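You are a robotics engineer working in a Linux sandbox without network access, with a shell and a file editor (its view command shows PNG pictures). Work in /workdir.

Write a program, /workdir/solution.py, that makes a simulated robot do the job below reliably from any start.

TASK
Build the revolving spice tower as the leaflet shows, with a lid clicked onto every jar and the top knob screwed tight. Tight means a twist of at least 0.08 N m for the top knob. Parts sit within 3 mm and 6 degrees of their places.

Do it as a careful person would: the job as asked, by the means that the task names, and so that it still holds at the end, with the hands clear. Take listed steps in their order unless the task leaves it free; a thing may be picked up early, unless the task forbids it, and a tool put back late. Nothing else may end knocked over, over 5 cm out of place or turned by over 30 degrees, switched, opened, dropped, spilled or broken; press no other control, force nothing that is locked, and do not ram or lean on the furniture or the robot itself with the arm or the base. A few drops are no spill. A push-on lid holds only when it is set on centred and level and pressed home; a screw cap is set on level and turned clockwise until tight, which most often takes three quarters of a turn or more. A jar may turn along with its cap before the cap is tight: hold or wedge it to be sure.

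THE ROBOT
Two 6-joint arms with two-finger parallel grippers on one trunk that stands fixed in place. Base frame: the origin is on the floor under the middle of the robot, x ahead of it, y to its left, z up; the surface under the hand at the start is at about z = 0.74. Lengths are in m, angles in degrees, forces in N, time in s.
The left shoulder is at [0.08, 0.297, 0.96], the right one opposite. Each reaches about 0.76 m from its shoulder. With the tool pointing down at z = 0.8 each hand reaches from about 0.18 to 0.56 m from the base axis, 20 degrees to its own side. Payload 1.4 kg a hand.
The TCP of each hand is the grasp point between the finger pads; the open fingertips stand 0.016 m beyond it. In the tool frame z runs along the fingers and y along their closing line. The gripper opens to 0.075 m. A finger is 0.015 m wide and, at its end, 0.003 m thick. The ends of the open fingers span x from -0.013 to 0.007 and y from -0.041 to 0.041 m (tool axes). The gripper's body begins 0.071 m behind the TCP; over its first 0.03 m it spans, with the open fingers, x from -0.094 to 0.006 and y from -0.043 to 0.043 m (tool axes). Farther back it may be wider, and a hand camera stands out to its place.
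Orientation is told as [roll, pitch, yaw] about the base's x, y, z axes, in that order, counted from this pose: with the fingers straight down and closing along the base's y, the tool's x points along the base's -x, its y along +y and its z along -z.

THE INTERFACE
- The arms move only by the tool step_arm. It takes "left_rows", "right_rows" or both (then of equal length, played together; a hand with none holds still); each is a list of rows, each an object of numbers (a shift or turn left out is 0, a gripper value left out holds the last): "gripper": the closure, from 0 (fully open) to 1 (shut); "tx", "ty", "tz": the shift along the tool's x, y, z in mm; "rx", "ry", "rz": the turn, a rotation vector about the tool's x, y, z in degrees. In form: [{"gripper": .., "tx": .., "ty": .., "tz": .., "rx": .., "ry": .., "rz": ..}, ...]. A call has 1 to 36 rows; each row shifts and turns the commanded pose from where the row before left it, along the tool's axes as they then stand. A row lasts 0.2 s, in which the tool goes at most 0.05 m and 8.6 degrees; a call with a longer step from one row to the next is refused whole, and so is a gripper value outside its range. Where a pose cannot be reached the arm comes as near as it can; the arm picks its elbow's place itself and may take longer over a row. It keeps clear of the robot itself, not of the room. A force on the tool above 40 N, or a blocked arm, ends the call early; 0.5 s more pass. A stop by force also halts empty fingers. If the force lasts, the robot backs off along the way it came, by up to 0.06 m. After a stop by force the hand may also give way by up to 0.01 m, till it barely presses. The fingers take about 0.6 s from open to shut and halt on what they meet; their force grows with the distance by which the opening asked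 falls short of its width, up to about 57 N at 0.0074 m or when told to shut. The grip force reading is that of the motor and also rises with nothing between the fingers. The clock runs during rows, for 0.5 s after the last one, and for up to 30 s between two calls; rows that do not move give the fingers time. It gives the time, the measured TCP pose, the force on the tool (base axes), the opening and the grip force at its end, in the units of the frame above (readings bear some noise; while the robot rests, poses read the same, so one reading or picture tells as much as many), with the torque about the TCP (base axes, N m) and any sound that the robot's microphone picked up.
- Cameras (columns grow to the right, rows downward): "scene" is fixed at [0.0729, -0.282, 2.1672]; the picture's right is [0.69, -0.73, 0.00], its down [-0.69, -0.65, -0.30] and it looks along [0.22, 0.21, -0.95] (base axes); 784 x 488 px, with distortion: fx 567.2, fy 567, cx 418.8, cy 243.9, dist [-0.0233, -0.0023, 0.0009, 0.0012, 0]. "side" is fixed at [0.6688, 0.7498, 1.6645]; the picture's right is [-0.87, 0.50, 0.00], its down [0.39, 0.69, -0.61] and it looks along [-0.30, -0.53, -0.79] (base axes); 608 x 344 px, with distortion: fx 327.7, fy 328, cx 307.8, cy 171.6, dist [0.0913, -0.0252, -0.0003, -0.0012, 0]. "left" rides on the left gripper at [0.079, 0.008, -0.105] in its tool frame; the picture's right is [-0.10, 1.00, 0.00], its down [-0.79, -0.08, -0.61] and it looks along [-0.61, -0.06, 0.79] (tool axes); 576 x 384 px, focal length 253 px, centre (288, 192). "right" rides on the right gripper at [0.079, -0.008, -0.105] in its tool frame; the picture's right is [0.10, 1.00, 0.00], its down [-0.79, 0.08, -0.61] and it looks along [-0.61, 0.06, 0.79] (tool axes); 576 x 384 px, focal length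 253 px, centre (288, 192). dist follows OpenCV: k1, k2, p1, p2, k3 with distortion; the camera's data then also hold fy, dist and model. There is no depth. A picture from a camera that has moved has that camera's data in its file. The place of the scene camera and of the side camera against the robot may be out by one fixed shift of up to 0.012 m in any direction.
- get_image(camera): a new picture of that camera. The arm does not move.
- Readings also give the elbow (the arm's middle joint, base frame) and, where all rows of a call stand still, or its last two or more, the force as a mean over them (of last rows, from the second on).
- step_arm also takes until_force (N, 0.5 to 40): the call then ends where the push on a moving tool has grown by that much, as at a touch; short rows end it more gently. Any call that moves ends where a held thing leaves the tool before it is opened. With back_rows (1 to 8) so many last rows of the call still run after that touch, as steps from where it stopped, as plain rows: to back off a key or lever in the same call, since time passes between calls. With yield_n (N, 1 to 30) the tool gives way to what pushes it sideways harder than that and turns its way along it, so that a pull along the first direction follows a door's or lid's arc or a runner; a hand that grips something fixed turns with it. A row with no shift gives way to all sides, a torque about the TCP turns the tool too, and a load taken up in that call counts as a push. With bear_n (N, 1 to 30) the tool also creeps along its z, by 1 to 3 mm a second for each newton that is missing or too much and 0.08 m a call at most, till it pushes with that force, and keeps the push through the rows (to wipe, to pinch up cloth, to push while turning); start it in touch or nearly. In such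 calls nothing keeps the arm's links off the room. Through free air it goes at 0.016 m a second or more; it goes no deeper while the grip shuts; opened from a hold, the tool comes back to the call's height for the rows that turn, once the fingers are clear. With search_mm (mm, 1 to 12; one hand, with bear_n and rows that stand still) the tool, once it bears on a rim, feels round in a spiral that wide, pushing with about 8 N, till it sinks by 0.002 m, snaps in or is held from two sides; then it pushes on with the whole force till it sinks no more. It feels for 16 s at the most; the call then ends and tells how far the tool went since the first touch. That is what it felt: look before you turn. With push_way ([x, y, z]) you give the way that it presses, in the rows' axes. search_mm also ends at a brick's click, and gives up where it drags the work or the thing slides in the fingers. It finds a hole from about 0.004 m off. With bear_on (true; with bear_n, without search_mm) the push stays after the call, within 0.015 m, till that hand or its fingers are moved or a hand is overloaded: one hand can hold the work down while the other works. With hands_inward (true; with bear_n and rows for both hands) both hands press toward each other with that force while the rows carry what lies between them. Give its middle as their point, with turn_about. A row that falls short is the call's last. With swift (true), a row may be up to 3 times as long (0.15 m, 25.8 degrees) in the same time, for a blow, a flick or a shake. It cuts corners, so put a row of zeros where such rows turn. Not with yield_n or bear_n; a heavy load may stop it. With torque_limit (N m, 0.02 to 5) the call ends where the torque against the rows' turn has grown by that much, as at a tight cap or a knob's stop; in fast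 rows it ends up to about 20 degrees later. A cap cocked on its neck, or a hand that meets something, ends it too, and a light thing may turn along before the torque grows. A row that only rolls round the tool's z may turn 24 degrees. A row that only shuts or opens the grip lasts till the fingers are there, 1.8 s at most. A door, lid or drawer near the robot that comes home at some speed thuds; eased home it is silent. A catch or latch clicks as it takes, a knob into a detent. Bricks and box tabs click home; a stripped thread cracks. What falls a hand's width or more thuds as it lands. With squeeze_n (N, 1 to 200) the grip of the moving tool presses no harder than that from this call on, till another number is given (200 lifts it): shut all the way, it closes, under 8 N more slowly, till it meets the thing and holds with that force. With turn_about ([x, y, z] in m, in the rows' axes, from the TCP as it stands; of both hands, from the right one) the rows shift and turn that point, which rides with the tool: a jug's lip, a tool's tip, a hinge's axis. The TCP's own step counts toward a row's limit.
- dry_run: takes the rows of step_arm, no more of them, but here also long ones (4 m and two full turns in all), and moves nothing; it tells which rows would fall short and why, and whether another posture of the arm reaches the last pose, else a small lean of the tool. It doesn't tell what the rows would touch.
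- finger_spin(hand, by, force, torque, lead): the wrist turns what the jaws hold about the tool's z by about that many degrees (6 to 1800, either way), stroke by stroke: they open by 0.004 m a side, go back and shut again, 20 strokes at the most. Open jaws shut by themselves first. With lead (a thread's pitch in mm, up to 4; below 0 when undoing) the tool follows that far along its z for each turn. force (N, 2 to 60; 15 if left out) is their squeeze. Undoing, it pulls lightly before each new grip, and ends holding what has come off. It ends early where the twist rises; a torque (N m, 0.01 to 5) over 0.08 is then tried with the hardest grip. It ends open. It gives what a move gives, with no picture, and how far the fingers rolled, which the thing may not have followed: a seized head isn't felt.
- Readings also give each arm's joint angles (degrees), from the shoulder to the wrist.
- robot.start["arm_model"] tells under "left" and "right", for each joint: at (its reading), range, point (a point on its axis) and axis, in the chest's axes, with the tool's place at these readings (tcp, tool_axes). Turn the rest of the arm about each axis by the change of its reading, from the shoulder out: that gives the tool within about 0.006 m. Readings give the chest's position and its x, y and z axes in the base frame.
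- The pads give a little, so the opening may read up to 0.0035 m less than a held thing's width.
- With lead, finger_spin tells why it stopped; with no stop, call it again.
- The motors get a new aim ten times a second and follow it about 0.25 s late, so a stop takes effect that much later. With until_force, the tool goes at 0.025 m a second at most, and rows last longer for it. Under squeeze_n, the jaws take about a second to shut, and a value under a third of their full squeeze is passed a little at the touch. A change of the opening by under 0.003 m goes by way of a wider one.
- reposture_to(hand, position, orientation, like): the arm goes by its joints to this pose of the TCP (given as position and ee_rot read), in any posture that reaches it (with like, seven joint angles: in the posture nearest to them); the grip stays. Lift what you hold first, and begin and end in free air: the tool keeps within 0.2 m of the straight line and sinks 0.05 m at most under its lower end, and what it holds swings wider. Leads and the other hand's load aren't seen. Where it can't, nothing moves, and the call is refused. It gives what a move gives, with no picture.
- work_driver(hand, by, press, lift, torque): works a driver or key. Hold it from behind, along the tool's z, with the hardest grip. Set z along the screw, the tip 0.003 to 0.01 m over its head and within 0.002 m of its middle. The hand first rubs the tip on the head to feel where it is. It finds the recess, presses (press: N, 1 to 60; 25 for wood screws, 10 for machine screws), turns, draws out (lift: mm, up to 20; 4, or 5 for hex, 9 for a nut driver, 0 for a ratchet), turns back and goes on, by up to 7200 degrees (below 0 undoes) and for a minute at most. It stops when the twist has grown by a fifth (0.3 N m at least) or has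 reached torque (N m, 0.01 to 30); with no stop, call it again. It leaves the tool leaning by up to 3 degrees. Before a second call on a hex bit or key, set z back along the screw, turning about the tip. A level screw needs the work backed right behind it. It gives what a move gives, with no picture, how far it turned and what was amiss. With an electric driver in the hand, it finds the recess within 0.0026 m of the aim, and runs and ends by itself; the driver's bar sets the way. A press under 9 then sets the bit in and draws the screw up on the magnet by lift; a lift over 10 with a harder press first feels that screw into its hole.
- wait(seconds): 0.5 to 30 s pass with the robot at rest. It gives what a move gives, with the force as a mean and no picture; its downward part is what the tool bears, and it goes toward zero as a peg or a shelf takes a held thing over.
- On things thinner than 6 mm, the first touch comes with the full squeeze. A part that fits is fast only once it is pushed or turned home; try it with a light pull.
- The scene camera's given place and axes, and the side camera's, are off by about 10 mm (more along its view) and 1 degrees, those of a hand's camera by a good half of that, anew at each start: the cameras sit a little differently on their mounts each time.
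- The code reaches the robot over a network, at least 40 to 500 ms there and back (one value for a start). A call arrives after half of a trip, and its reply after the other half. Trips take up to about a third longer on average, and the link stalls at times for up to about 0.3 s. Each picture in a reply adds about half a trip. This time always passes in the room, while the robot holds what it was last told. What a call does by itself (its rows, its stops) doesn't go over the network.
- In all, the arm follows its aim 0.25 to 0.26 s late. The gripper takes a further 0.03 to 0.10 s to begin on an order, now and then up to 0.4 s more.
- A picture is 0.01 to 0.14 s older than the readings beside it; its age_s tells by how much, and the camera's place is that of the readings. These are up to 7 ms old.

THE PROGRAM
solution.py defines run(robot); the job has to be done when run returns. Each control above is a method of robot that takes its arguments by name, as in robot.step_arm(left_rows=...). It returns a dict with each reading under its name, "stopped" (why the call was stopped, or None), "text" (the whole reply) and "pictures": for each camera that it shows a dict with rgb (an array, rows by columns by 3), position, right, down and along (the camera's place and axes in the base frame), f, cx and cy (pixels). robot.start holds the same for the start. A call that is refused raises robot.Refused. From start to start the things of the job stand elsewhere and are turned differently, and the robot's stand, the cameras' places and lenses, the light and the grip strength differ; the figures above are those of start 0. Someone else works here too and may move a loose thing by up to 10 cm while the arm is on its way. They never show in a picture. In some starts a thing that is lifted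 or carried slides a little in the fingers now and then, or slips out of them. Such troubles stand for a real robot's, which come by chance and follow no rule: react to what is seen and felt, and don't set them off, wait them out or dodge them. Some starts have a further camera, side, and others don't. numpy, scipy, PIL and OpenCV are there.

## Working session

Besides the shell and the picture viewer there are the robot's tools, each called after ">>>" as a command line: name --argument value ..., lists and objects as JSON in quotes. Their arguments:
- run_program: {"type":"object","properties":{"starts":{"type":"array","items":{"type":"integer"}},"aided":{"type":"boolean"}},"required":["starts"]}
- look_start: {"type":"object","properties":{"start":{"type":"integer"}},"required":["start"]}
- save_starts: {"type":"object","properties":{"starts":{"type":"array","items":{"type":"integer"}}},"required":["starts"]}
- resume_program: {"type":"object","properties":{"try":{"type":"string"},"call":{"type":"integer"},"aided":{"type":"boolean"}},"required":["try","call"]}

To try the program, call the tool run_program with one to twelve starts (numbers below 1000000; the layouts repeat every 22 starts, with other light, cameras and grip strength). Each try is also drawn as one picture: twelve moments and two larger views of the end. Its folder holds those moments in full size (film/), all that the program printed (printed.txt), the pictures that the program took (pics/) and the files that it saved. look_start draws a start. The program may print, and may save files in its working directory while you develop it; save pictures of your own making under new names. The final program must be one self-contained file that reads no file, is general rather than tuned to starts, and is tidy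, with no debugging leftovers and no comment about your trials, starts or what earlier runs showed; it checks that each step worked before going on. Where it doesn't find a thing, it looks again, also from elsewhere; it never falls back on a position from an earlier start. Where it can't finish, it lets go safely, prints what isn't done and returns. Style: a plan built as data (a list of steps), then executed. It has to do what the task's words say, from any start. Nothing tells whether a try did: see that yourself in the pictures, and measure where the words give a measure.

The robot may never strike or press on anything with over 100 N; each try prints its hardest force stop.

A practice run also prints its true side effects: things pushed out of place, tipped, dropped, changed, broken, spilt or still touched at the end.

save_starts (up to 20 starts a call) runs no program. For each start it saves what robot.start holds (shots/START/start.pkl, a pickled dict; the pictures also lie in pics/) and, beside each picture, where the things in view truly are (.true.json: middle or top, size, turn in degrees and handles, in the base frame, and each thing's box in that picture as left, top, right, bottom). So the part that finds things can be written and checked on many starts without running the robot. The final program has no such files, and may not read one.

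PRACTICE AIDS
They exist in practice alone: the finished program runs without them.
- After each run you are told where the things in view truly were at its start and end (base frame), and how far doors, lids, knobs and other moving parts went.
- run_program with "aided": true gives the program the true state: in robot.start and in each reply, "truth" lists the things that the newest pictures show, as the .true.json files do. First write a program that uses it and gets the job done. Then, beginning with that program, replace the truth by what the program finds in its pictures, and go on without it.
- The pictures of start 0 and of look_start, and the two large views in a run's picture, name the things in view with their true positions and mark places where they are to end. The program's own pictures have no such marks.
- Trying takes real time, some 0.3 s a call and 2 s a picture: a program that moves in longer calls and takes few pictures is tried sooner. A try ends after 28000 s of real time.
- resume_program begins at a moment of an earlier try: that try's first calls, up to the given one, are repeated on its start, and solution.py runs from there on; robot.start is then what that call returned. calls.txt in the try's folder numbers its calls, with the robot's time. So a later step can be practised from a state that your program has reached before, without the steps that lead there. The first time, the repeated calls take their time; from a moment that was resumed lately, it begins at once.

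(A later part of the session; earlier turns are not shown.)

```bash
cd /workdir && cat src/arm.py src/bench.py
```

```text
# ---------------------------------------------------------------- moving an arm

FRICTION = np.radians([0.24, 0.32, 0.32, 0.31, 0.37, 0.28])
FRICTION_BY_LOAD = np.radians([0, 0.048, 0.035, 0.03, 0.03, 0])


class Trouble(Exception):
    """A step did not go as it should."""


class Link:
    """The robot, its latest readings, and what it has heard since the list was last emptied."""

    def __init__(self, robot):
        self.robot, self.reply, self.sounds = robot, robot.start, []

    def ask(self, control, **arguments):
        try:
            reply = getattr(self.robot, control)(**arguments)
        except self.robot.Refused as refusal:
            raise Trouble(f"the robot refused a move: {refusal}") from None
        if reply.get("heard"):
            self.sounds.append(str(reply["heard"]))
        return reply

    def call(self, control, **arguments):
        self.reply = self.ask(control, **arguments)
        return self.reply

    def picture(self, camera):
        return self.ask("get_image", camera=camera)["pictures"][camera]

    @property
    def clicked(self):
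        return any(word in sound for word in ("snap", "click") for sound in self.sounds)


class Lag:
    """How far an arm's joints rest short of their aim, learnt from its moves by a Kalman filter.

    The values are a factor on each joint's friction, a steady offset for each joint, and the load in N.
    """

    DRIFT = np.r_[[0.01] * 6, [0.0005] * 6, 0]

    def __init__(self, hand):
        self.hand = hand
        self.values = np.r_[np.ones(6), np.zeros(7)]
        self.cover = np.diag(np.r_[[0.2] * 6, [0.002] * 6, 0] ** 2)

    def terms(self, q, way):
        friction = FRICTION + FRICTION_BY_LOAD * np.abs(gravity(self.hand, q))
        return np.c_[np.diag(way * friction), np.eye(6), jacobian(self.hand, q)[2] / STIFFNESS]

    def at(self, q, way):
        return self.terms(q, way) @ self.values

    def carry(self, weight):
        self.cover[-1, :] = self.cover[:, -1] = 0
        self.values[-1], self.cover[-1, -1] = weight, (0.5 * weight) ** 2

    def learn(self, q, way, lag, telling):
        self.cover += np.diag(self.DRIFT ** 2)
        for terms, seen in zip(self.terms(q, way)[telling], lag[telling]):
            miss = seen - terms @ self.values
            gain = self.cover @ terms / (terms @ self.cover @ terms + 0.002 ** 2 + miss ** 2 / 4)
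            self.values += gain * miss
            self.cover -= np.outer(gain, terms @ self.cover)


class Arm:
    """An arm, steered by the angles that its motors aim at; the aim leads each joint by its lag."""

    def __init__(self, link, hand):
        self.link, self.hand, self.gains = link, hand, 1
        self.command = read_pose(link.reply, hand)
        self.calibration = Calibration(hand, inverse(self.command) @ View(hand, link.reply["pictures"][hand]).T)
        self.aim, self.way, self.lag = self.q, np.zeros(6), Lag(hand)
        self.held = self.hold = self.width = None
        self.mishaps = []

    @property
    def q(self):
        return read_joints(self.link.reply, self.hand)

    @property
    def gap(self):
        return self.link.reply[self.hand + "_finger_gap"]

    @property
    def T(self):
        q = self.q
        return self.calibration.tool(q, STIFFNESS * (self.aim - q))

    def joints(self, T):
        q = self.calibration.joints(T, -0.02)
        if q is None:
            raise Trouble("a pose is out of reach")
        return q

    def synchronise(self, lift=0.0):
        """Makes the robot's aim a known one, at the start and after a stopped move."""
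        aim = solve_joints(self.hand, shifted(chain(self.hand, self.q)[0], UP * lift), -0.1)
        self.aim, self.way = self.q if aim is None else aim, np.zeros(6)
        T = chain(self.hand, self.aim)[0]
        turn = Rotation.from_matrix(T[:3, :3] @ rot_y(math.pi)).as_euler("xyz", degrees=True)
        try:
            self.link.call("reposture_to", hand=self.hand, position=T[:3, 3].tolist(), orientation=turn.tolist(),
                           like=np.insert(np.degrees(self.aim), 2, 0).tolist())
        except Trouble:
            self.aim = self.q
        self.command = chain(self.hand, self.aim)[0]

    def play(self, aims):
        """Runs through these aims, a row to each, or more where the step is too long for one."""
        rows = []
        for aim in aims:
            for between in np.linspace(self.aim, aim, 2 + int(row_share(self.hand, self.aim, aim) / 0.9))[1:]:
                step = inverse(self.command) @ chain(self.hand, between)[0]
                values = np.r_[step[:3, 3] / MM, np.degrees(rotvec(step[:3, :3]))].round(1)
                rows.append(dict(zip(("tx", "ty", "tz", "rx", "ry", "rz"), values.tolist())))
                self.command = self.command @ pose(rot(np.radians(values[3:])), values[:3] * MM)
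            self.aim = aim
        for first in range(0, len(rows), 36):
            reply = self.link.call("step_arm", **{self.hand + "_rows": rows[first:first + 36]})
            if reply["stopped"] or "out of reach" in reply["text"]:
                DEBUG("TEXT", [l for l in reply["text"].split("\n") if "out of reach" in l], np.degrees(self.q))
                self.mishaps.append(self.calibration.tool(self.aim))
                self.synchronise(0.003)
                raise Trouble(f"the {self.hand} arm was stopped: {reply['stopped'] or 'out of reach'}")

    def fingers(self, gap, squeeze=200):
        rows = [{"gripper": float(np.clip(1 - gap / FULL_GAP, 0, 1))}]
        if self.link.call("step_arm", squeeze_n=squeeze, **{self.hand + "_rows": rows})["stopped"]:
            self.synchronise()

    def follow(self, path, press=0.0):
        """Leads the joints along a path; press is added to their aims."""
        aims, turning = [], self.q
        for q in [*path, path[-1]]:
            moving = np.abs(q - turning) > 0.001
            self.way = np.where(moving, np.sign(q - turning), self.way)
            turning = np.where(moving, q, turning)
            aims.append(q + self.lag.at(q, self.way) + press)
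        self.play(aims)

    def fly(self, path):
        """Follows a path through free air, and learns from where the joints come to rest."""
        before = self.q
        self.follow(path)
        q = self.q
        self.lag.learn(q, self.way, self.aim - q, (q - before) * self.way > 0.005)
        LAG(self, before)

    def travel(self, corners, pace=0.8):
        """Goes through these joint angles, easing in and out of each leg."""
        path = []
        for a, b in zip([self.q, *corners], corners):
            count = math.ceil(1.25 * row_share(self.hand, a, b, 6) / pace) + 1
            time = np.linspace(0, 1, count + 1)[1:]
            path += list(a + np.outer(0.55 * time + 0.45 * (1 - np.cos(np.pi * time)) / 2, b - a))
        self.fly(path)

    def line(self, start, end, step):
        """Joint angles along the straight way between two tool poses."""
        twist = difference(end, start)
        count = math.ceil(max(np.linalg.norm(twist[:3]), 0.08 * np.linalg.norm(twist[3:]), 1e-6) / step)
        return [self.joints(nudged(start, twist * k / count)) for k in range(1, count + 1)]

    def glide(self, T, step=0.008):
        self.fly(self.line(self.T, T, step))

    def descend(self, T, tolerance, point=PAD, tries=4):
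        """Comes down onto T, anew till this point of the tool is within tolerance (level, upward) of its place."""
        log = []
        for _ in range(tries):
            if apply(self.T, point)[2] < apply(T, point)[2] + 0.008:
                self.glide(shifted(T, UP * 0.014))
            self.glide(T, np.clip(np.linalg.norm(difference(T, self.T)[:3]) / 6, 0.003, 0.007))
            miss = apply(self.T, point) - apply(T, point)
            log.append((miss @ level_axes(T) * 1e3).round(1).tolist())
            if np.linalg.norm(miss[:2]) < tolerance[0] and abs(miss[2]) < tolerance[1]:
                break
        DEBUG("descend", log)
        if np.linalg.norm(miss) > 0.009:
            self.mishaps.append(T)
            self.bear()
            raise Trouble(f"something is in the way of the {self.hand} hand")

    def feel(self, start, end, step, sway=0.0):
        """Goes from start to end in touch with something, circling by sway so that nothing sticks."""
        twist = difference(end, start)
        count = math.ceil(np.linalg.norm(twist[:3]) / step + 1e-6)
        poses = [shifted(nudged(start, twist * k / count), sway * (k < count) * rot_z(k * math.pi / 3)[0])
                 for k in range(1, count + 1)]
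        self.follow([self.joints(T) for T in poses])

    def bear(self, press=0.0, rows=2):
        """Aims by press beyond where the joints are; with none, it takes the strain out of the arm."""
        self.way = np.zeros(6)
        self.play(np.linspace(self.aim, self.q + self.lag.at(self.q, self.way) + press, rows + 1)[1:])

    def press(self, point, forces):
        """Bears down on a point, ever harder, till something clicks."""
        way = unit(-UP + 0.25 * self.T[:3, 2] * (1, 1, 0))
        for force in forces:
            if self.link.clicked or np.linalg.norm(apply(self.T, PAD) - point) > 0.02:
                break
            self.bear(self.pushing(point, way * force), 3)
            DEBUG("press", force, (apply(self.T, PAD) - point) @ level_axes(self.T) * 1e3, self.link.sounds)
        self.bear()

    def rates(self, point):
        """How a point that rides with the tool shifts and turns with each joint."""
        q = self.q
        J = jacobian(self.hand, q + self.calibration.values[:6])
        J[:3] += np.cross(J[3:].T, point - self.T[:3, 3]).T
        return J

    def pushing(self, point, force, torque=(0, 0, 0)):
        """The press with which the hand bears on a point with this force and torque."""
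        return self.rates(point).T @ np.r_[force, torque] / STIFFNESS

    def swinging(self, point, shift):
        """The turn of the soft wrist joints alone that moves a point by this shift, seen from above."""
        return np.r_[0, 0, 0, np.linalg.solve(self.rates(point)[:2, 3:5], shift[:2]), 0]

    def look(self):
        view = View(self.hand, self.link.picture(self.hand), self.gains)
        view.q = self.q
        view.drive = STIFFNESS * (self.aim - view.q)
        view.T = self.T @ self.calibration.mount
        return view


def level_axes(T):
    """Ahead, to the left and up, as the columns of a matrix, for a tool whose fingers close about level."""
    return rot_z(math.atan2(-T[0, 1], T[1, 1]))


def row_share(hand, a, b, pieces=1):
    """How many of the longest rows the way between two sets of joint angles takes."""
    poses = [chain(hand, q)[0] for q in np.linspace(a, b, pieces + 1)]
    twists = np.array([difference(after, before) for before, after in zip(poses, poses[1:])])
    return pieces * max(np.linalg.norm(twists[:, :3], axis=1).max() / 0.05,
                        np.linalg.norm(twists[:, 3:], axis=1).max() / math.radians(8.6))

# ---------------------------------------------------------------- the bench and what lies on it

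# Places to look at: ahead of the mat's middle, to the arm's own side, and the turn of the view in degrees.
SURVEY = ((-0.18, 0.46, 20), (0.02, 0.48, -20), (0.2, 0.38, 10), (0.12, 0.18, -20),
          (-0.02, 0.25, 25), (-0.19, 0.27, -20), (-0.19, 0.06, 15), (0.02, 0.0, 0))
TOWER_ROOM = Shape("room for the tower", "brown", 0, [(0, 0, 130, 0, 0, 180)])
FAINT = 0.36


def sight_axes(arm, ray, steepness=1.0):
    """Axes of which x and y cross a line of sight, y as the fingers close; a small steepness lays x flatter."""
    closing = arm.T[:3, 1]
    depth = unit(np.cross(np.cross(closing, ray) * (1, 1, steepness), closing))
    return np.c_[np.cross(closing, depth), closing, depth]


class Bench:
    """The two arms, and what they know of the things before them."""

    def __init__(self, robot):
        self.link = Link(robot)
        self.arms = {hand: Arm(self.link, hand) for hand in SIDE}
        self.parts, self.traces = [], []
        self.site = self.overhead = self.out = None

    def space(self, *without):
        return Space(self.site, [part for part in self.parts if part not in without])

    def loose(self, shape=None):
        held = [arm.held for arm in self.arms.values()]
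        return [part for part in self.parts if part.seat is None and part not in held and shape in (None, part.shape)]

    @property
    def holder(self):
        return next((arm for arm in self.arms.values() if arm.held), None)

    def missing(self):
        return [shape for shape in SHAPES for _ in range(shape.count - sum(p.shape is shape for p in self.parts))]

    def forget(self, part):
        """Gives a part up as lost, and notes where to look for it first."""
        DEBUG("FORGET", part.shape.name, part.place)
        self.parts.remove(part)
        self.traces.append(part.place)

    @staticmethod
    def rest(arm):
        side = SIDE[arm.hand]
        return solve_joints(arm.hand, tool_pose((0.12, 0.56 * side, 1.0), math.radians(75) * side, math.radians(10)))

    def go(self, arm, q, space=None):
        """Takes an arm, with what it holds, to these joint angles; the other one makes way first."""
        if self.out not in (None, arm):
            self.park()
        self.out = arm
        balls = hand_balls(arm.hand, arm.gap)
        if arm.held:
            balls = np.vstack([balls, moved_balls(arm.hold, part_balls(arm.held.shape))])
        arm.travel((space or self.space(arm.held)).route(arm, q, balls))

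    def park(self, space=None):
        if self.out:
            self.go(self.out, self.rest(self.out), space)
            self.out.synchronise()
            self.out = None

    def look(self, arm):
        view = arm.look()
        arm.calibration.cover_hand(view, arm.gap + 0.008 * bool(arm.held))
        if arm.held:
            arm.held.T = arm.T @ arm.hold
        return view

    def look_down(self):
        picture = self.link.picture("scene")
        view = View("scene", picture, wood_gains([np.float32(picture["rgb"])]))
        view.T = (self.overhead or view).T
        return view

    def tour(self, arm, space, sights):
        """The hand's views of these places, each given with the turn from which it is seen."""
        views = []
        for place, turn in sights:
            if (q := viewpoint(arm, space, place, math.radians(turn) * SIDE[arm.hand])) is not None:
                self.go(arm, q, space)
                views.append(arm.look())
        return views

    @staticmethod
    def round_trip(arm, mat):
        return [(apply(mat.T, (ahead, aside * SIDE[arm.hand], 0)), turn) for ahead, aside, turn in SURVEY]

    def survey(self):
        """Looks the bench over from both hands, calibrates the arms on what they see and finds the parts."""
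        for arm in self.arms.values():
            arm.follow(np.linspace(arm.q, self.rest(arm), 20)[1:])
            arm.synchronise(0.02)
        overhead = self.look_down()
        mat = find_mat(overhead)
        if mat is None:
            raise Trouble("the mat is not to be seen")
        space, views = Space(Site(overhead, mat), [Part(TOWER_ROOM, mat.T)]), [overhead]
        for arm in self.arms.values():
            own = self.tour(arm, space, self.round_trip(arm, mat))
            self.park(space)
            arm.gains = wood_gains([view.image for view in own])
            arm.calibration.fit_mount(own)
            for view in own:
                view.image *= arm.gains
                view.T = arm.calibration.tool(view.q, view.drive) @ arm.calibration.mount
                arm.calibration.cover_hand(view, FULL_GAP)
            views += own
        survey = Survey(views, {hand: arm.calibration for hand, arm in self.arms.items()}, mat)
        survey.begin(overhead)
        self.site, self.overhead = Site(overhead, mat), overhead
        for view in views:
            self.site.cover_leaflet(view)
        self.parts = find_parts(self.site, views, self.missing())
        S = survey.polish({part: self.site.slack(part) for part in self.parts}, (4, 3, 2.5))
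        DEBUG("survey", len(views), len(self.parts), np.median(np.abs(np.concatenate([s.misses()[0] for s in S]))))

    def search(self):
        """Looks again for the missing parts: about where they were last seen or, failing that, all over."""
        views, traces, self.traces = [], self.traces, []
        for arm in sorted(self.arms.values(), key=lambda arm: arm is not self.out):
            sights = [(np.r_[place[:2] + shift, MAT_Z], turn) for place in traces if place[1] * SIDE[arm.hand] > 0
                      for shift, turn in (((0.03, 0), 30), ((-0.07, 0), 0), ((0.03, 0), -30))]
            if sights or not traces:
                arm.fingers(FULL_GAP)
                for view in self.tour(arm, self.space(), sights or self.round_trip(arm, self.site.mat)):
                    arm.calibration.cover_hand(view, FULL_GAP)
                    views.append(view)
        self.park()
        views.append(self.look_down())
        for view in views:
            self.site.cover_leaflet(view)
        KEEP(self, views)
        for part in self.loose():
            near = [view for view in best_views(views, part.middle) if np.linalg.norm(view.eye - part.middle) < 0.45]
            if len(near) > 1 and match(part, near, self.parts, level_shifts(0.003, MM)).max() < FAINT:
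                DEBUG("not confirmed", part.shape.name, part.place)
                self.parts.remove(part)
        found = find_parts(self.site, views, self.missing(), self.parts)
        self.parts += found
        DEBUG("search", len(views), [(p.shape.name, p.place.round(3).tolist(), p.axis.round(2).tolist()) for p in found], [s.name for s in self.missing()])

    def see_loose(self, arm, part):
        """Corrects a part's place by a close view, or gives the part up where the view does not show it."""
        view, expected = self.look(arm), part.T
        axes = sight_axes(arm, part.middle - view.eye, 0.15)
        line = np.arange(-7, 8) * MM
        slide_to_match(part, [view], self.parts, grid(line, line, [0]) @ axes.T)
        if len(part.shape.pockets) or abs(part.axis[2]) < 0.7:
            fit_pose(part, [view], self.parts, (0.001, 0.001, FIRM, FIRM, FIRM, 0.05))
        score = fit_pose(part, [view], self.parts, (0.002, 0.002, FIRM, FIRM, FIRM, FIRM), frame=pose(axes, part.place))
        DEBUG("hover", part.shape.name, score, (difference(part.T, expected)[:3] @ level_axes(arm.T) * 1e3).round(1))
        if score < 0.55: SNAP(view, [part], "hover")
        if score < FAINT:
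            part.T = expected
            self.forget(part)
            raise Trouble(f"the {part.shape.name} is no longer where it was")

    def see_held(self, arm):
        """Measures how the held part sits in the fingers; it may have slid or swung between them.

        A swing, or a slide along the line of sight, has to show plainly to be believed.
        """
        view, part = self.look(arm), arm.held
        axes, pads, others = sight_axes(arm, part.middle - view.eye), apply(arm.T, PAD), self.space(part).parts
        slides, guesses = grid(np.arange(-14, 15), [0], np.arange(-12, 13, 3)) * MM, []
        for swing in np.radians(np.arange(-60, 61, 3)):
            T = turned(part.T, pads, axes[:, 1] * swing)
            scores = match(Part(part.shape, T), [view], others, slides @ axes.T) - np.abs(slides) @ (8, 0, 25)
            guesses.append((scores.max() - 0.04 * bool(swing) - 0.12 * abs(swing), 0.02 if swing else 0.0015,
                            shifted(T, axes @ slides[scores.argmax()])))
        before = part.T
        _, play, part.T = max(guesses, key=lambda guess: guess[0])
        score = fit_pose(part, [view], others, (0.001, 0.0005, 0.0001, 0.003, play, 0.003), frame=pose(axes, pads))
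        DEBUG("held", score, (d := difference(part.T, before).reshape(2, 3) @ level_axes(arm.T) * [[1e3], [57.3]]).ravel().round(1)[[0, 2, 4]])
        if np.abs(d).max() > 3 or score < .4: SNAP(view, [part], "slid")
        arm.hold = inverse(arm.T) @ part.T
        return view

    def free_spots(self, part, count):
        """Level places, well apart, where there is most room to put a part down."""
        mat, space = self.site.mat, self.space(part)
        spots = apply(mat.T, grid(np.arange(-0.27, 0.13, 0.02), np.arange(-0.5, 0.51, 0.02), [0]))
        spots[:, 2] = self.site.ground(spots)
        size = max(part.shape.radius, part.shape.height / 2)
        spots = spots[(np.abs(mat.depth(spots)) > size + 0.02) & (self.site.inside_table(spots) > size + 0.05)]
        room = np.min([np.linalg.norm((spots - middle)[:, :2], axis=1) - min(extent, 0.08)
                       for middle, extent in zip(space.middles, space.sizes)], 0) - size
        liking = np.minimum(room, 0.07) + 0.01 * (spots[:, 2] == MAT_Z) - 0.03 * np.hypot(spots[:, 0] - 0.4, spots[:, 1] / 2)
        chosen = []
        for spot in spots[room > 0.012][np.argsort(-liking[room > 0.012])]:
            if len(chosen) < count and all(np.linalg.norm(spot - other) > 0.07 for other in chosen):
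                chosen.append(spot)
        return chosen
```

```bash
cd /workdir && cat src/grasps.py src/shapes.py dev/dbg.py dev/main.py dev/lg.sh dev/sn.py dev/st.py
```

```text
# ---------------------------------------------------------------- choosing grasps

FINGER_END = MM * np.array([(6, 0, 16), (-5, 0, 16), (-9, 0, 12)])
HAND_CORNERS = MM * np.array([(79, 0, -105, 19), (-94, 43, -64, 0), (-94, -43, -64, 0), (6, 43, -64, 0), (6, -43, -64, 0)])
SPIN_ANGLES = np.radians(np.arange(-180, 180, 7.5))
SPINS = np.array([pose(rot_z(angle)) for angle in SPIN_ANGLES])

# Where the pads may go on each part: how far off its axis, the height of the fingers' lowest point (below zero:
# counted from the top, with the part upside down) and the width, all in mm, and what speaks against it.
GRIPS = {
    LARGE_CAROUSEL: [(46, 5.5, 51.4, 0), (0, 17, 24, 1)],
    SMALL_CAROUSEL: [(0, 34, 24, 0), (0, 45, 24, 0.5)],
    LARGE_JAR: [(0, 22, 44, 0), (0, 33, 44, 0.5), (0, 39, 44, 2), (0, 47.5, 40, 3), (0, -22, 44, 0)],
    SMALL_JAR: [(0, 18, 36, 0), (0, 26, 36, 0.5), (0, 31, 36, 2), (0, 38.5, 32, 3), (0, -16, 36, 0)],
    LARGE_LID: [(0, 2.2, 46, 0), (0, -2.2, 46, 0)],
    SMALL_LID: [(0, 2.2, 38, 0), (0, -2.2, 38, 0)],
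    SPACER: [(0, 20, 22, 0), (0, 30, 22, 0), (0, 36, 22, 0.3), (0, 42, 22, 1.5), (2, 20, 22, 2)],
    KNOB: [(0, 11, 32, 0), (0, 16, 32, 1), (0, -2.2, 32, 0)],
}


class Grasp:
    """A way to hold a part: T is the tool's pose in the part's frame, with the fingers heading along x."""

    def __init__(self, T, width, cost=0.0):
        self.T, self.width, self.cost = pose(level_axes(T).T) @ T, width, cost


@functools.cache
def grasps(shape):
    found, part = [], Part(shape, np.eye(4))
    for (off, lowest, width, cost), lean in itertools.product(GRIPS[shape], np.radians(np.arange(-88, 89, 4))):
        R = tool_pose((0, 0, 0), 0, lean)[:3, :3]
        T = pose(R, (-off * MM - (R @ PAD)[0], 0, abs(lowest) * MM - (FINGER_END @ R[2]).min()))
        if lowest < 0:
            T = shape.flip @ T
        balls = moved_balls(T, hand_balls("left", (width + 10) * MM))
        if (distance_to(part, balls[:, :3]) - balls[:, 3]).min() > 0.001:
            found.append(Grasp(T, width * MM, cost + abs(lean) / 2))
    return found


@functools.cache
def touches():
    """The ways to set the shut fingertips on a point, as grasps of nothing."""
    corners = np.vstack([FINGER_END + (0, side, 0) for side in (-0.003, 0.003)])
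    turns = [rot_y(math.pi - lean) @ rot_z(roll) for lean, roll in np.radians(grid(range(0, 73, 4), range(-60, 61, 20)))]
    return [Grasp(pose(R, -R @ corners[corners @ R[2] < (corners @ R[2]).min() + 0.0003].mean(0)), 0.0) for R in turns]


def strain(arm, poses):
    """How awkward tool poses are: a swung or rolled wrist, a straight elbow, joints near their ends, mishaps."""
    values = arm.calibration.values
    q = joint_angles(arm.hand, inverse(arm.calibration.seat(values)) @ poses)
    left = np.minimum(spare(q), spare(q - values[:6]))
    cost = ((q[..., 4] - math.pi / 2) ** 2 + 0.3 * q[..., 5] ** 2 + ramp(q[..., 2], 1.3, 0.4) ** 2
            + 2 * (ramp(left, 0.35, 0) ** 2).sum(-1))
    for T in arm.mishaps:
        cost = cost + 2 * np.exp(-(((poses - T)[..., :3, :] / (0.3, 0.3, 0.3, 0.04)) ** 2).sum((-1, -2)))
    lowest = poses[..., 2, 3] + (poses[..., 2, :3] @ HAND_CORNERS[:, :3].T - HAND_CORNERS[:, 3]).min(-1)
    return np.where((left.min(-1) > JOINT_MARGIN) & (lowest > TABLE_Z), cost, np.inf)


class Reach:
    """How an arm gets to a part's place: the tool's poses, from T there to the one above, and the opening."""

    def __init__(self, stop, grasp, spin, gap):
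        self.arm, self.grasp, self.gap = stop.arm, grasp, gap
        self.place = stop.place @ spin
        self.poses = stop.tool_poses(spin, grasp.T)
        self.T, self.above = self.poses[0], self.poses[-1]


class Stop:
    """A pose in which a part is taken up or put down, and how easily an arm gets there.

    costs has a row for each grasp and a column for each spin of it about the part's axis. way lists the
    part's poses from there on out, each as a shift and a change in the part's own frame.
    """

    def __init__(self, arm, space, place, options, way, extra=0.0):
        self.arm, self.space, self.place, self.grasps, self.way, self.gaps = arm, space, place, options, way, {}
        poses = self.tool_poses(SPINS, np.array([grasp.T for grasp in options])[:, None])
        askew = np.abs(poses[0, ..., 2, 1])
        self.costs = strain(arm, poses).max(0) + 12 * askew ** 2 + extra
        self.costs[(askew > 0.5) & (options[0].width > 0)] = np.inf

    def tool_poses(self, spin, grasp):
        return np.array([shifted(self.place, shift) @ spin @ change @ grasp for shift, change in self.way])

    def room(self, poses, gap):
        balls, room = hand_balls(self.arm.hand, gap), 0.012
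        for start, end in zip(poses, poses[1:]):
            twist = difference(end, start)
            for share in np.linspace(0, 1, 2 + int(np.linalg.norm(twist[:3]) / 0.025)):
                q = self.arm.calibration.joints(nudged(start, share * twist))
                if q is None or self.space.headroom(body := self.space.body(self.arm, q, balls)) < 0.0005:
                    return 0
                room = min(self.space.room(body, room), 0.0012 + room_from_chest(self.arm.hand, q, balls) / 3)
                if room < 0.0018:
                    return 0
        return room

    def confirm(self, row):
        """Checks a grasp's easiest spins for room till one stays the easiest; tells if nothing changed."""
        before, grasp, costs = len(self.gaps), self.grasps[row], self.costs[row]
        while np.isfinite(costs.min()) and (row, column := costs.argmin()) not in self.gaps:
            poses, choices = self.tool_poses(SPINS[column], grasp.T), [(np.inf, 0)]
            for play, cost in ((0.01, 0.4), (0.018, 0)):
                gap = min(grasp.width + play, FULL_GAP)
                if not (room := self.room(poses, gap)):
                    break
                choices.append((cost + 2 * ramp(room, 0.012, 0) ** 2, gap))
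            cost, self.gaps[row, column] = min(choices)
            costs[column] += cost
        return len(self.gaps) == before

    def reach(self, row=0):
        self.confirm(row)
        column = self.costs[row].argmin()
        if np.isinf(self.costs[row, column]):
            return None
        return Reach(self, self.grasps[row], SPINS[column], self.gaps[row, column])


def straight_up(shape):
    return [(0, np.eye(4)), (UP * (0.03 + shape.height / 2), np.eye(4))]


def easiest(stops):
    """The reach that costs least at any of these stops, or None."""
    while stops:
        stop = min(stops, key=lambda stop: stop.costs.min())
        if stop.confirm(row := stop.costs.min(1).argmin()):
            return stop.reach(row)
    return None


def cheapest_carries(stops):
    """The cost and the (take, put) reaches that bring a part from the first place to the last, or None.

    stops has a row for each place and a column for each arm; the part may rest at the places between.
    """
    options = stops[0][0].grasps
    fees = np.tile([1.2 + grasp.cost / 2 for grasp in options], len(stops[0]))
    while True:
        links = np.array([np.concatenate([stop.costs.min(1) for stop in row]) for row in stops]) + fees
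        graph = np.zeros((sum(links.shape),) * 2)
        graph[:len(stops), len(stops):] = np.where(np.isinf(links), 0, links)
        costs, onward = dijkstra(graph, directed=False, indices=len(stops) - 1, return_predecessors=True)
        if np.isinf(costs[0]):
            return None
        visits, place = [], 0
        while (hold := onward[place]) >= 0:
            arm, row = divmod(hold - len(stops), len(options))
            visits += [(stops[place][arm], row), (stops[place := onward[hold]][arm], row)]
        if all([stop.confirm(row) for stop, row in visits]):
            reaches = [stop.reach(row) for stop, row in visits]
            return costs[0], list(zip(reaches[::2], reaches[1::2]))


def viewpoint(arm, space, target, turn=0.0, height=0.23):
    """Joint angles from which the hand's camera looks down at a place as steeply as it can, or None."""
    balls = hand_balls(arm.hand, FULL_GAP)
    for lean in np.radians(np.arange(-5, 61, 5)):
        for share in (1, 0.5, 0):
            T = tool_pose((0, 0, target[2] + height), bearing(arm.hand, target) + share * turn, lean)
            camera = T @ arm.calibration.mount
            ray = camera[:3, :3] @ (0, -0.4, 1)
            T = shifted(T, target - camera[:3, 3] - ray * (target[2] - camera[2, 3]) / ray[2])
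            q = arm.calibration.joints(T, 2 * JOINT_MARGIN)
            if q is not None and space.clearance(arm, q, balls) > 0.025:
                return q
    return None

# ---------------------------------------------------------------- the parts

TABLE_Z, MAT_Z = 0.74, 0.749
MM = 0.001
GREY = np.array([1, 1, 1], np.float32) / 3
TINTS = {"brown": (0.5, -0.8, -0.2), "cream": (0.3, 0.4, 0.3), "glass": (0.2, 0.3, 0.5),
         "red": (0.7, -0.7, 0), "yellow": (0.2, 0.6, -0.7), "mat": (-0.7, 0, 0.7)}


class Shape:
    """A kind of part as upright tubes (x, y, outer radius, inner radius, bottom, top), given in mm.

    tint is the mix of red, green and blue in which it stands out; it has its colour up to the height
    painted. glints are the rings (radius, height) that shine on a clear part.
    """

    def __init__(self, name, colour, count, tubes, glints=(), painted=1000):
        self.name, self.colour, self.count = name, colour, count
        self.tint = np.array(TINTS[colour], np.float32)
        self.tubes, self.glints, self.painted = np.array(tubes) * MM, np.array(glints) * MM, painted * MM
        self.radius = self.tubes[:, 2].max()
        self.height = self.tubes[:, 5].max()
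        self.base, self.crown = self.tubes[0, 2], self.tubes[self.tubes[:, 5].argmax(), 2]
        self.flip = pose(rot_y(math.pi), UP * self.height)
        self.pockets = self.tubes[np.abs(self.tubes[:, :2]).sum(1) > 0]


def pockets(at, outer, inner, bottom, top):
    return [(at * x, at * y, outer, inner, bottom, top) for x, y in ((1, 0), (0, 1), (-1, 0), (0, -1))]


FOOT = Shape("foot", "brown", 1, [(0, 0, 70, 0, 4.3, 8), (0, 0, 5.5, 0, 18, 168), (0, 0, 3, 0, 168, 178)], painted=9)
LARGE_CAROUSEL = Shape("large carousel", "brown", 1,
                       [(0, 0, 73, 0, 0.6, 3.7), (0, 0, 12, 5.8, 3.7, 30)] + pockets(46, 25.7, 22.7, 3.8, 15))
SMALL_CAROUSEL = Shape("small carousel", "cream", 1,
                       [(0, 0, 65, 0, 2, 3.7), (0, 0, 12, 5.9, 3.7, 62)] + pockets(42, 21.7, 18.7, 3.7, 15), painted=0)
LARGE_JAR = Shape("large jar", "glass", 4, [(0, 0, 22, 0, 1.3, 46.5), (0, 0, 20, 18.2, 46.5, 55)],
                  glints=[(19.1, 55), (20.8, 46.6)], painted=0)
SMALL_JAR = Shape("small jar", "glass", 4, [(0, 0, 18, 0, 1.3, 37.5), (0, 0, 16, 14.2, 37.5, 46)],
                  glints=[(15.1, 46), (16.8, 37.6)], painted=0)
LARGE_LID = Shape("red lid", "red", 4, [(0, 0, 23, 0, 1.1, 12.5)])
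SMALL_LID = Shape("yellow lid", "yellow", 4, [(0, 0, 19, 0, 1.1, 12.5)])
SPACER = Shape("spacer tube", "cream", 1, [(0, 0, 11, 6.2, 1.3, 55)], painted=0)
KNOB = Shape("top knob", "brown", 1, [(0, 0, 10, 0, 0, 14), (0, 0, 16, 0, 14, 25.6)], painted=0)
SHAPES = [FOOT, LARGE_CAROUSEL, SMALL_CAROUSEL, LARGE_LID, SMALL_LID, KNOB, SPACER, LARGE_JAR, SMALL_JAR]


class Part:
    """A part and its best known pose; the origin is the middle of its underside.

    Once it is built in, seat is its pose on the tower's foot; fast tells that it has clicked on or is tight.
    """

    def __init__(self, shape, T):
        self.shape, self.T = shape, T
        self.seat, self.fast = None, False

    @property
    def place(self):
        return self.T[:3, 3]

    @property
    def axis(self):
        return self.T[:3, 2]

    @property
    def middle(self):
        return self.place + self.axis * self.shape.height / 2

    def readings(self):
        """The poses that the part may be taken to have: either end of a lying tube may be its top."""
        ends = 2 if self.shape is SPACER and self.axis[2] < 0.7 else 1
        return [self.T, self.T @ self.shape.flip][:ends]

    def edges(self, view):
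        return outline(self.shape, self.T, view) + (self.shape.tint,)

    def in_sight(self, view):
        ring = self.middle + self.shape.radius * np.array([(1, 0, 0), (-1, 0, 0), (0, 1, 0), (0, -1, 0)])
        return view.shows(view.project(np.vstack([ring, self.place, self.middle]))).any()

import pickle, os, time, traceback
from PIL import Image
np.set_printoptions(precision=2, suppress=True, linewidth=200)
_B = []
def DEBUG(*a):
    with open('log.txt', 'a') as f: print('%.0f' % _B[0].link.reply['t'] if _B else '', *[round(float(x),3) if isinstance(x,(float,np.floating)) else x for x in a], file=f)
def SAVE(bench, name, **more):
    st = dict(arms={h: dict(values=a.calibration.values, mount=a.calibration.mount, gains=a.gains, aim=a.aim, way=a.way, lag=a.lag.__dict__, command=a.command, width=a.width, hold=a.hold, held=bench.parts.index(a.held) if a.held else None) for h, a in bench.arms.items()},
              parts=[(p.shape.name, {k:v for k,v in p.__dict__.items() if k!='shape'}) for p in bench.parts], mat=bench.site.mat.T, site={k: v for k, v in bench.site.__dict__.items() if k != 'mat'},
              out=bench.out.hand if bench.out else None, overhead=bench.overhead.T, t=bench.link.reply['t'], q=[a.q for a in bench.arms.values()], n=bench.link.robot.n, traces=bench.traces, **more)
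    pickle.dump(st, open(name + '.pkl', 'wb')); DEBUG('=== saved', name, 'call', bench.link.robot.n)
def LOAD(bench, st):
    bench.site = Site.__new__(Site); bench.site.__dict__.update(st['site']); bench.site.mat = Mat(st['mat'])
    bench.parts = []; bench.traces = st.get('traces', [])
    for n, d in st['parts']:
        p = Part([s for s in SHAPES if s.name == n][0], None); p.__dict__.update(d); bench.parts.append(p)
    for h, d in st['arms'].items():
        a = bench.arms[h]; a.calibration.values, a.calibration.mount = d['values'], d['mount']
        a.gains, a.aim, a.way, a.hold, a.width = d['gains'], d['aim'], d['way'], d['hold'], d.get('width'); a.held = None if d['held'] is None else bench.parts[d['held']]
        a.lag.__dict__.update(d.get('lag', {})); a.command = d.get('command', chain(h, a.aim)[0])
    bench.out = bench.arms.get(st['out']); bench.overhead = View.__new__(View); bench.overhead.T = st['overhead']
def KEEP(bench, views):
    SAVE(bench, 'search%04.0f' % bench.link.reply['t'], views=[{**v.__dict__, 'image': v.image.astype(np.float16), 'free': v.free > .5} for v in views])
def LAG(arm, before):
    with open('lag.pkl', 'ab') as f: pickle.dump((arm.hand, before, arm.q, arm.aim, arm.way, arm.held.shape.name if arm.held else None, arm.lag.values.copy()), f)
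def LEAN(T):
    z = T[:3, 2] @ level_axes(T); return round(math.degrees(math.atan2(z[0], -z[2])))
class Counter:
    def __init__(self, robot): self.r = robot; self.n = 0; self.start = robot.start; self.Refused = robot.Refused; self.truth=None
    def __getattr__(self, k):
        def f(**kw):
            self.n += 1; r = getattr(self.r, k)(**kw); self.truth = r.get('truth', self.truth)
            extra = {k: v for k, v in r.items() if k not in self.known and not k.startswith(('left', 'right', 'chest'))}
            if extra: DEBUG('EXTRA', extra)
            if k!='get_image' and not r['text'].startswith('t:'): DEBUG('TEXT', r['text'].split('\nt:')[0][:200])
            return r
        return f
    known = {'stops so far', 'taken', 'stopped', 'text', 't', 'truth', 'pictures'}
def TRUTH(bench, *names, near=None):
    bench.link.picture('scene')
    for t in bench.link.robot.truth or []:
        if any(n in t['name'] for n in names) and (near is None or np.linalg.norm(np.array(t['centre'][:2]) - near[:2]) < .1): DEBUG('  truth', t['name'], t['centre'], t['yaw'], t['tilt'], t['foot_top_z'])
def SNAP(view, parts, name):
    o = cv2.resize(view.image.clip(0, 255).astype(np.uint8), None, fx=2, fy=2, interpolation=cv2.INTER_CUBIC)
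    for p in parts:
        for w in view.project(apply(p.T, outline(p.shape, p.T, view, 4)[0])):
            w = np.clip(w * 2 + .5, -9999, 9999); cv2.circle(o, (int(w[0] * 16), int(w[1] * 16)), 12, (0, 255, 0), -1, cv2.LINE_AA, 4)
    Image.fromarray(o).save('s%04.0f_%s.jpg' % (_B[0].link.reply['t'], name.replace(' ', '_')), quality=88)

def RESUME(b):
    import glob
    _B.append(b);t=b.link.reply['t']
    if t>1:
        for f in sorted(glob.glob('/workdir/runs/*/p*.pkl'),reverse=True):
            st=pickle.load(open(f,'rb'))
            if 'q' in st and abs(st['t']-t)<40 and np.abs(np.array(st['q'])-[a.q for a in b.arms.values()]).max()<.004: break
        else: raise ValueError('no state')
        LOAD(b,st);b.link.robot.n=st['n'];DEBUG('resumed',f,st['t'])
_run=run
def run(robot):
    if robot.start['t']>1: robot.start.setdefault('pictures',{}).update({h:robot.get_image(camera=h)['pictures'][h] for h in SIDE})
    try: _run(Counter(robot));DEBUG('END')
    except BaseException: DEBUG(traceback.format_exc())
# usage: lg.sh run [grep -E pattern]
sed -E 's/\[ +/[/g;s/ +\]/]/g;s/ +/ /g;s/, /,/g;s/-0\.0\b/0/g;s/\.0\b//g;s/([0-9])\. /\1 /g;s/([0-9])\.\]/\1]/g' /workdir/runs/$1/log.txt | grep -E "${2:-.}"
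import sys;sys.path.insert(0,'/workdir/dev')
from util import *
# usage: sn.py run cols scale x0 y0 x1 y1 pattern...
run=sys.argv[1];cols=int(sys.argv[2]);sc=float(sys.argv[3]);x0,y0,x1,y1=map(int,sys.argv[4:8])
fs=[f for p in sys.argv[8:] for f in sorted(glob.glob(f'/workdir/runs/{run}/{p}'))]
montage([cv2.resize(np.array(Image.open(f).convert('RGB'))[y0:y1,x0:x1],None,fx=sc,fy=sc,interpolation=cv2.INTER_AREA if sc<1 else cv2.INTER_CUBIC) for f in fs],cols,labels=['/'.join(f.split('/')[3:])[4:] for f in fs])
# loads a saved state offline: b,tower = state('016_start22','p06')
import sys;sys.path.insert(0,'/workdir/dev')
from fake import *
import fake
def state(run,name):
    b=Bench(Counter(Fake()));fake._B[:]=[b];LOAD(b,pickle.load(open(f'/workdir/runs/{run}/{name}.pkl','rb')))
    for a in b.arms.values(): b.link.robot.r.T[a.hand]=a.command
    b.link.reply=b.link.robot.r.rep();return b,Tower(b)
```

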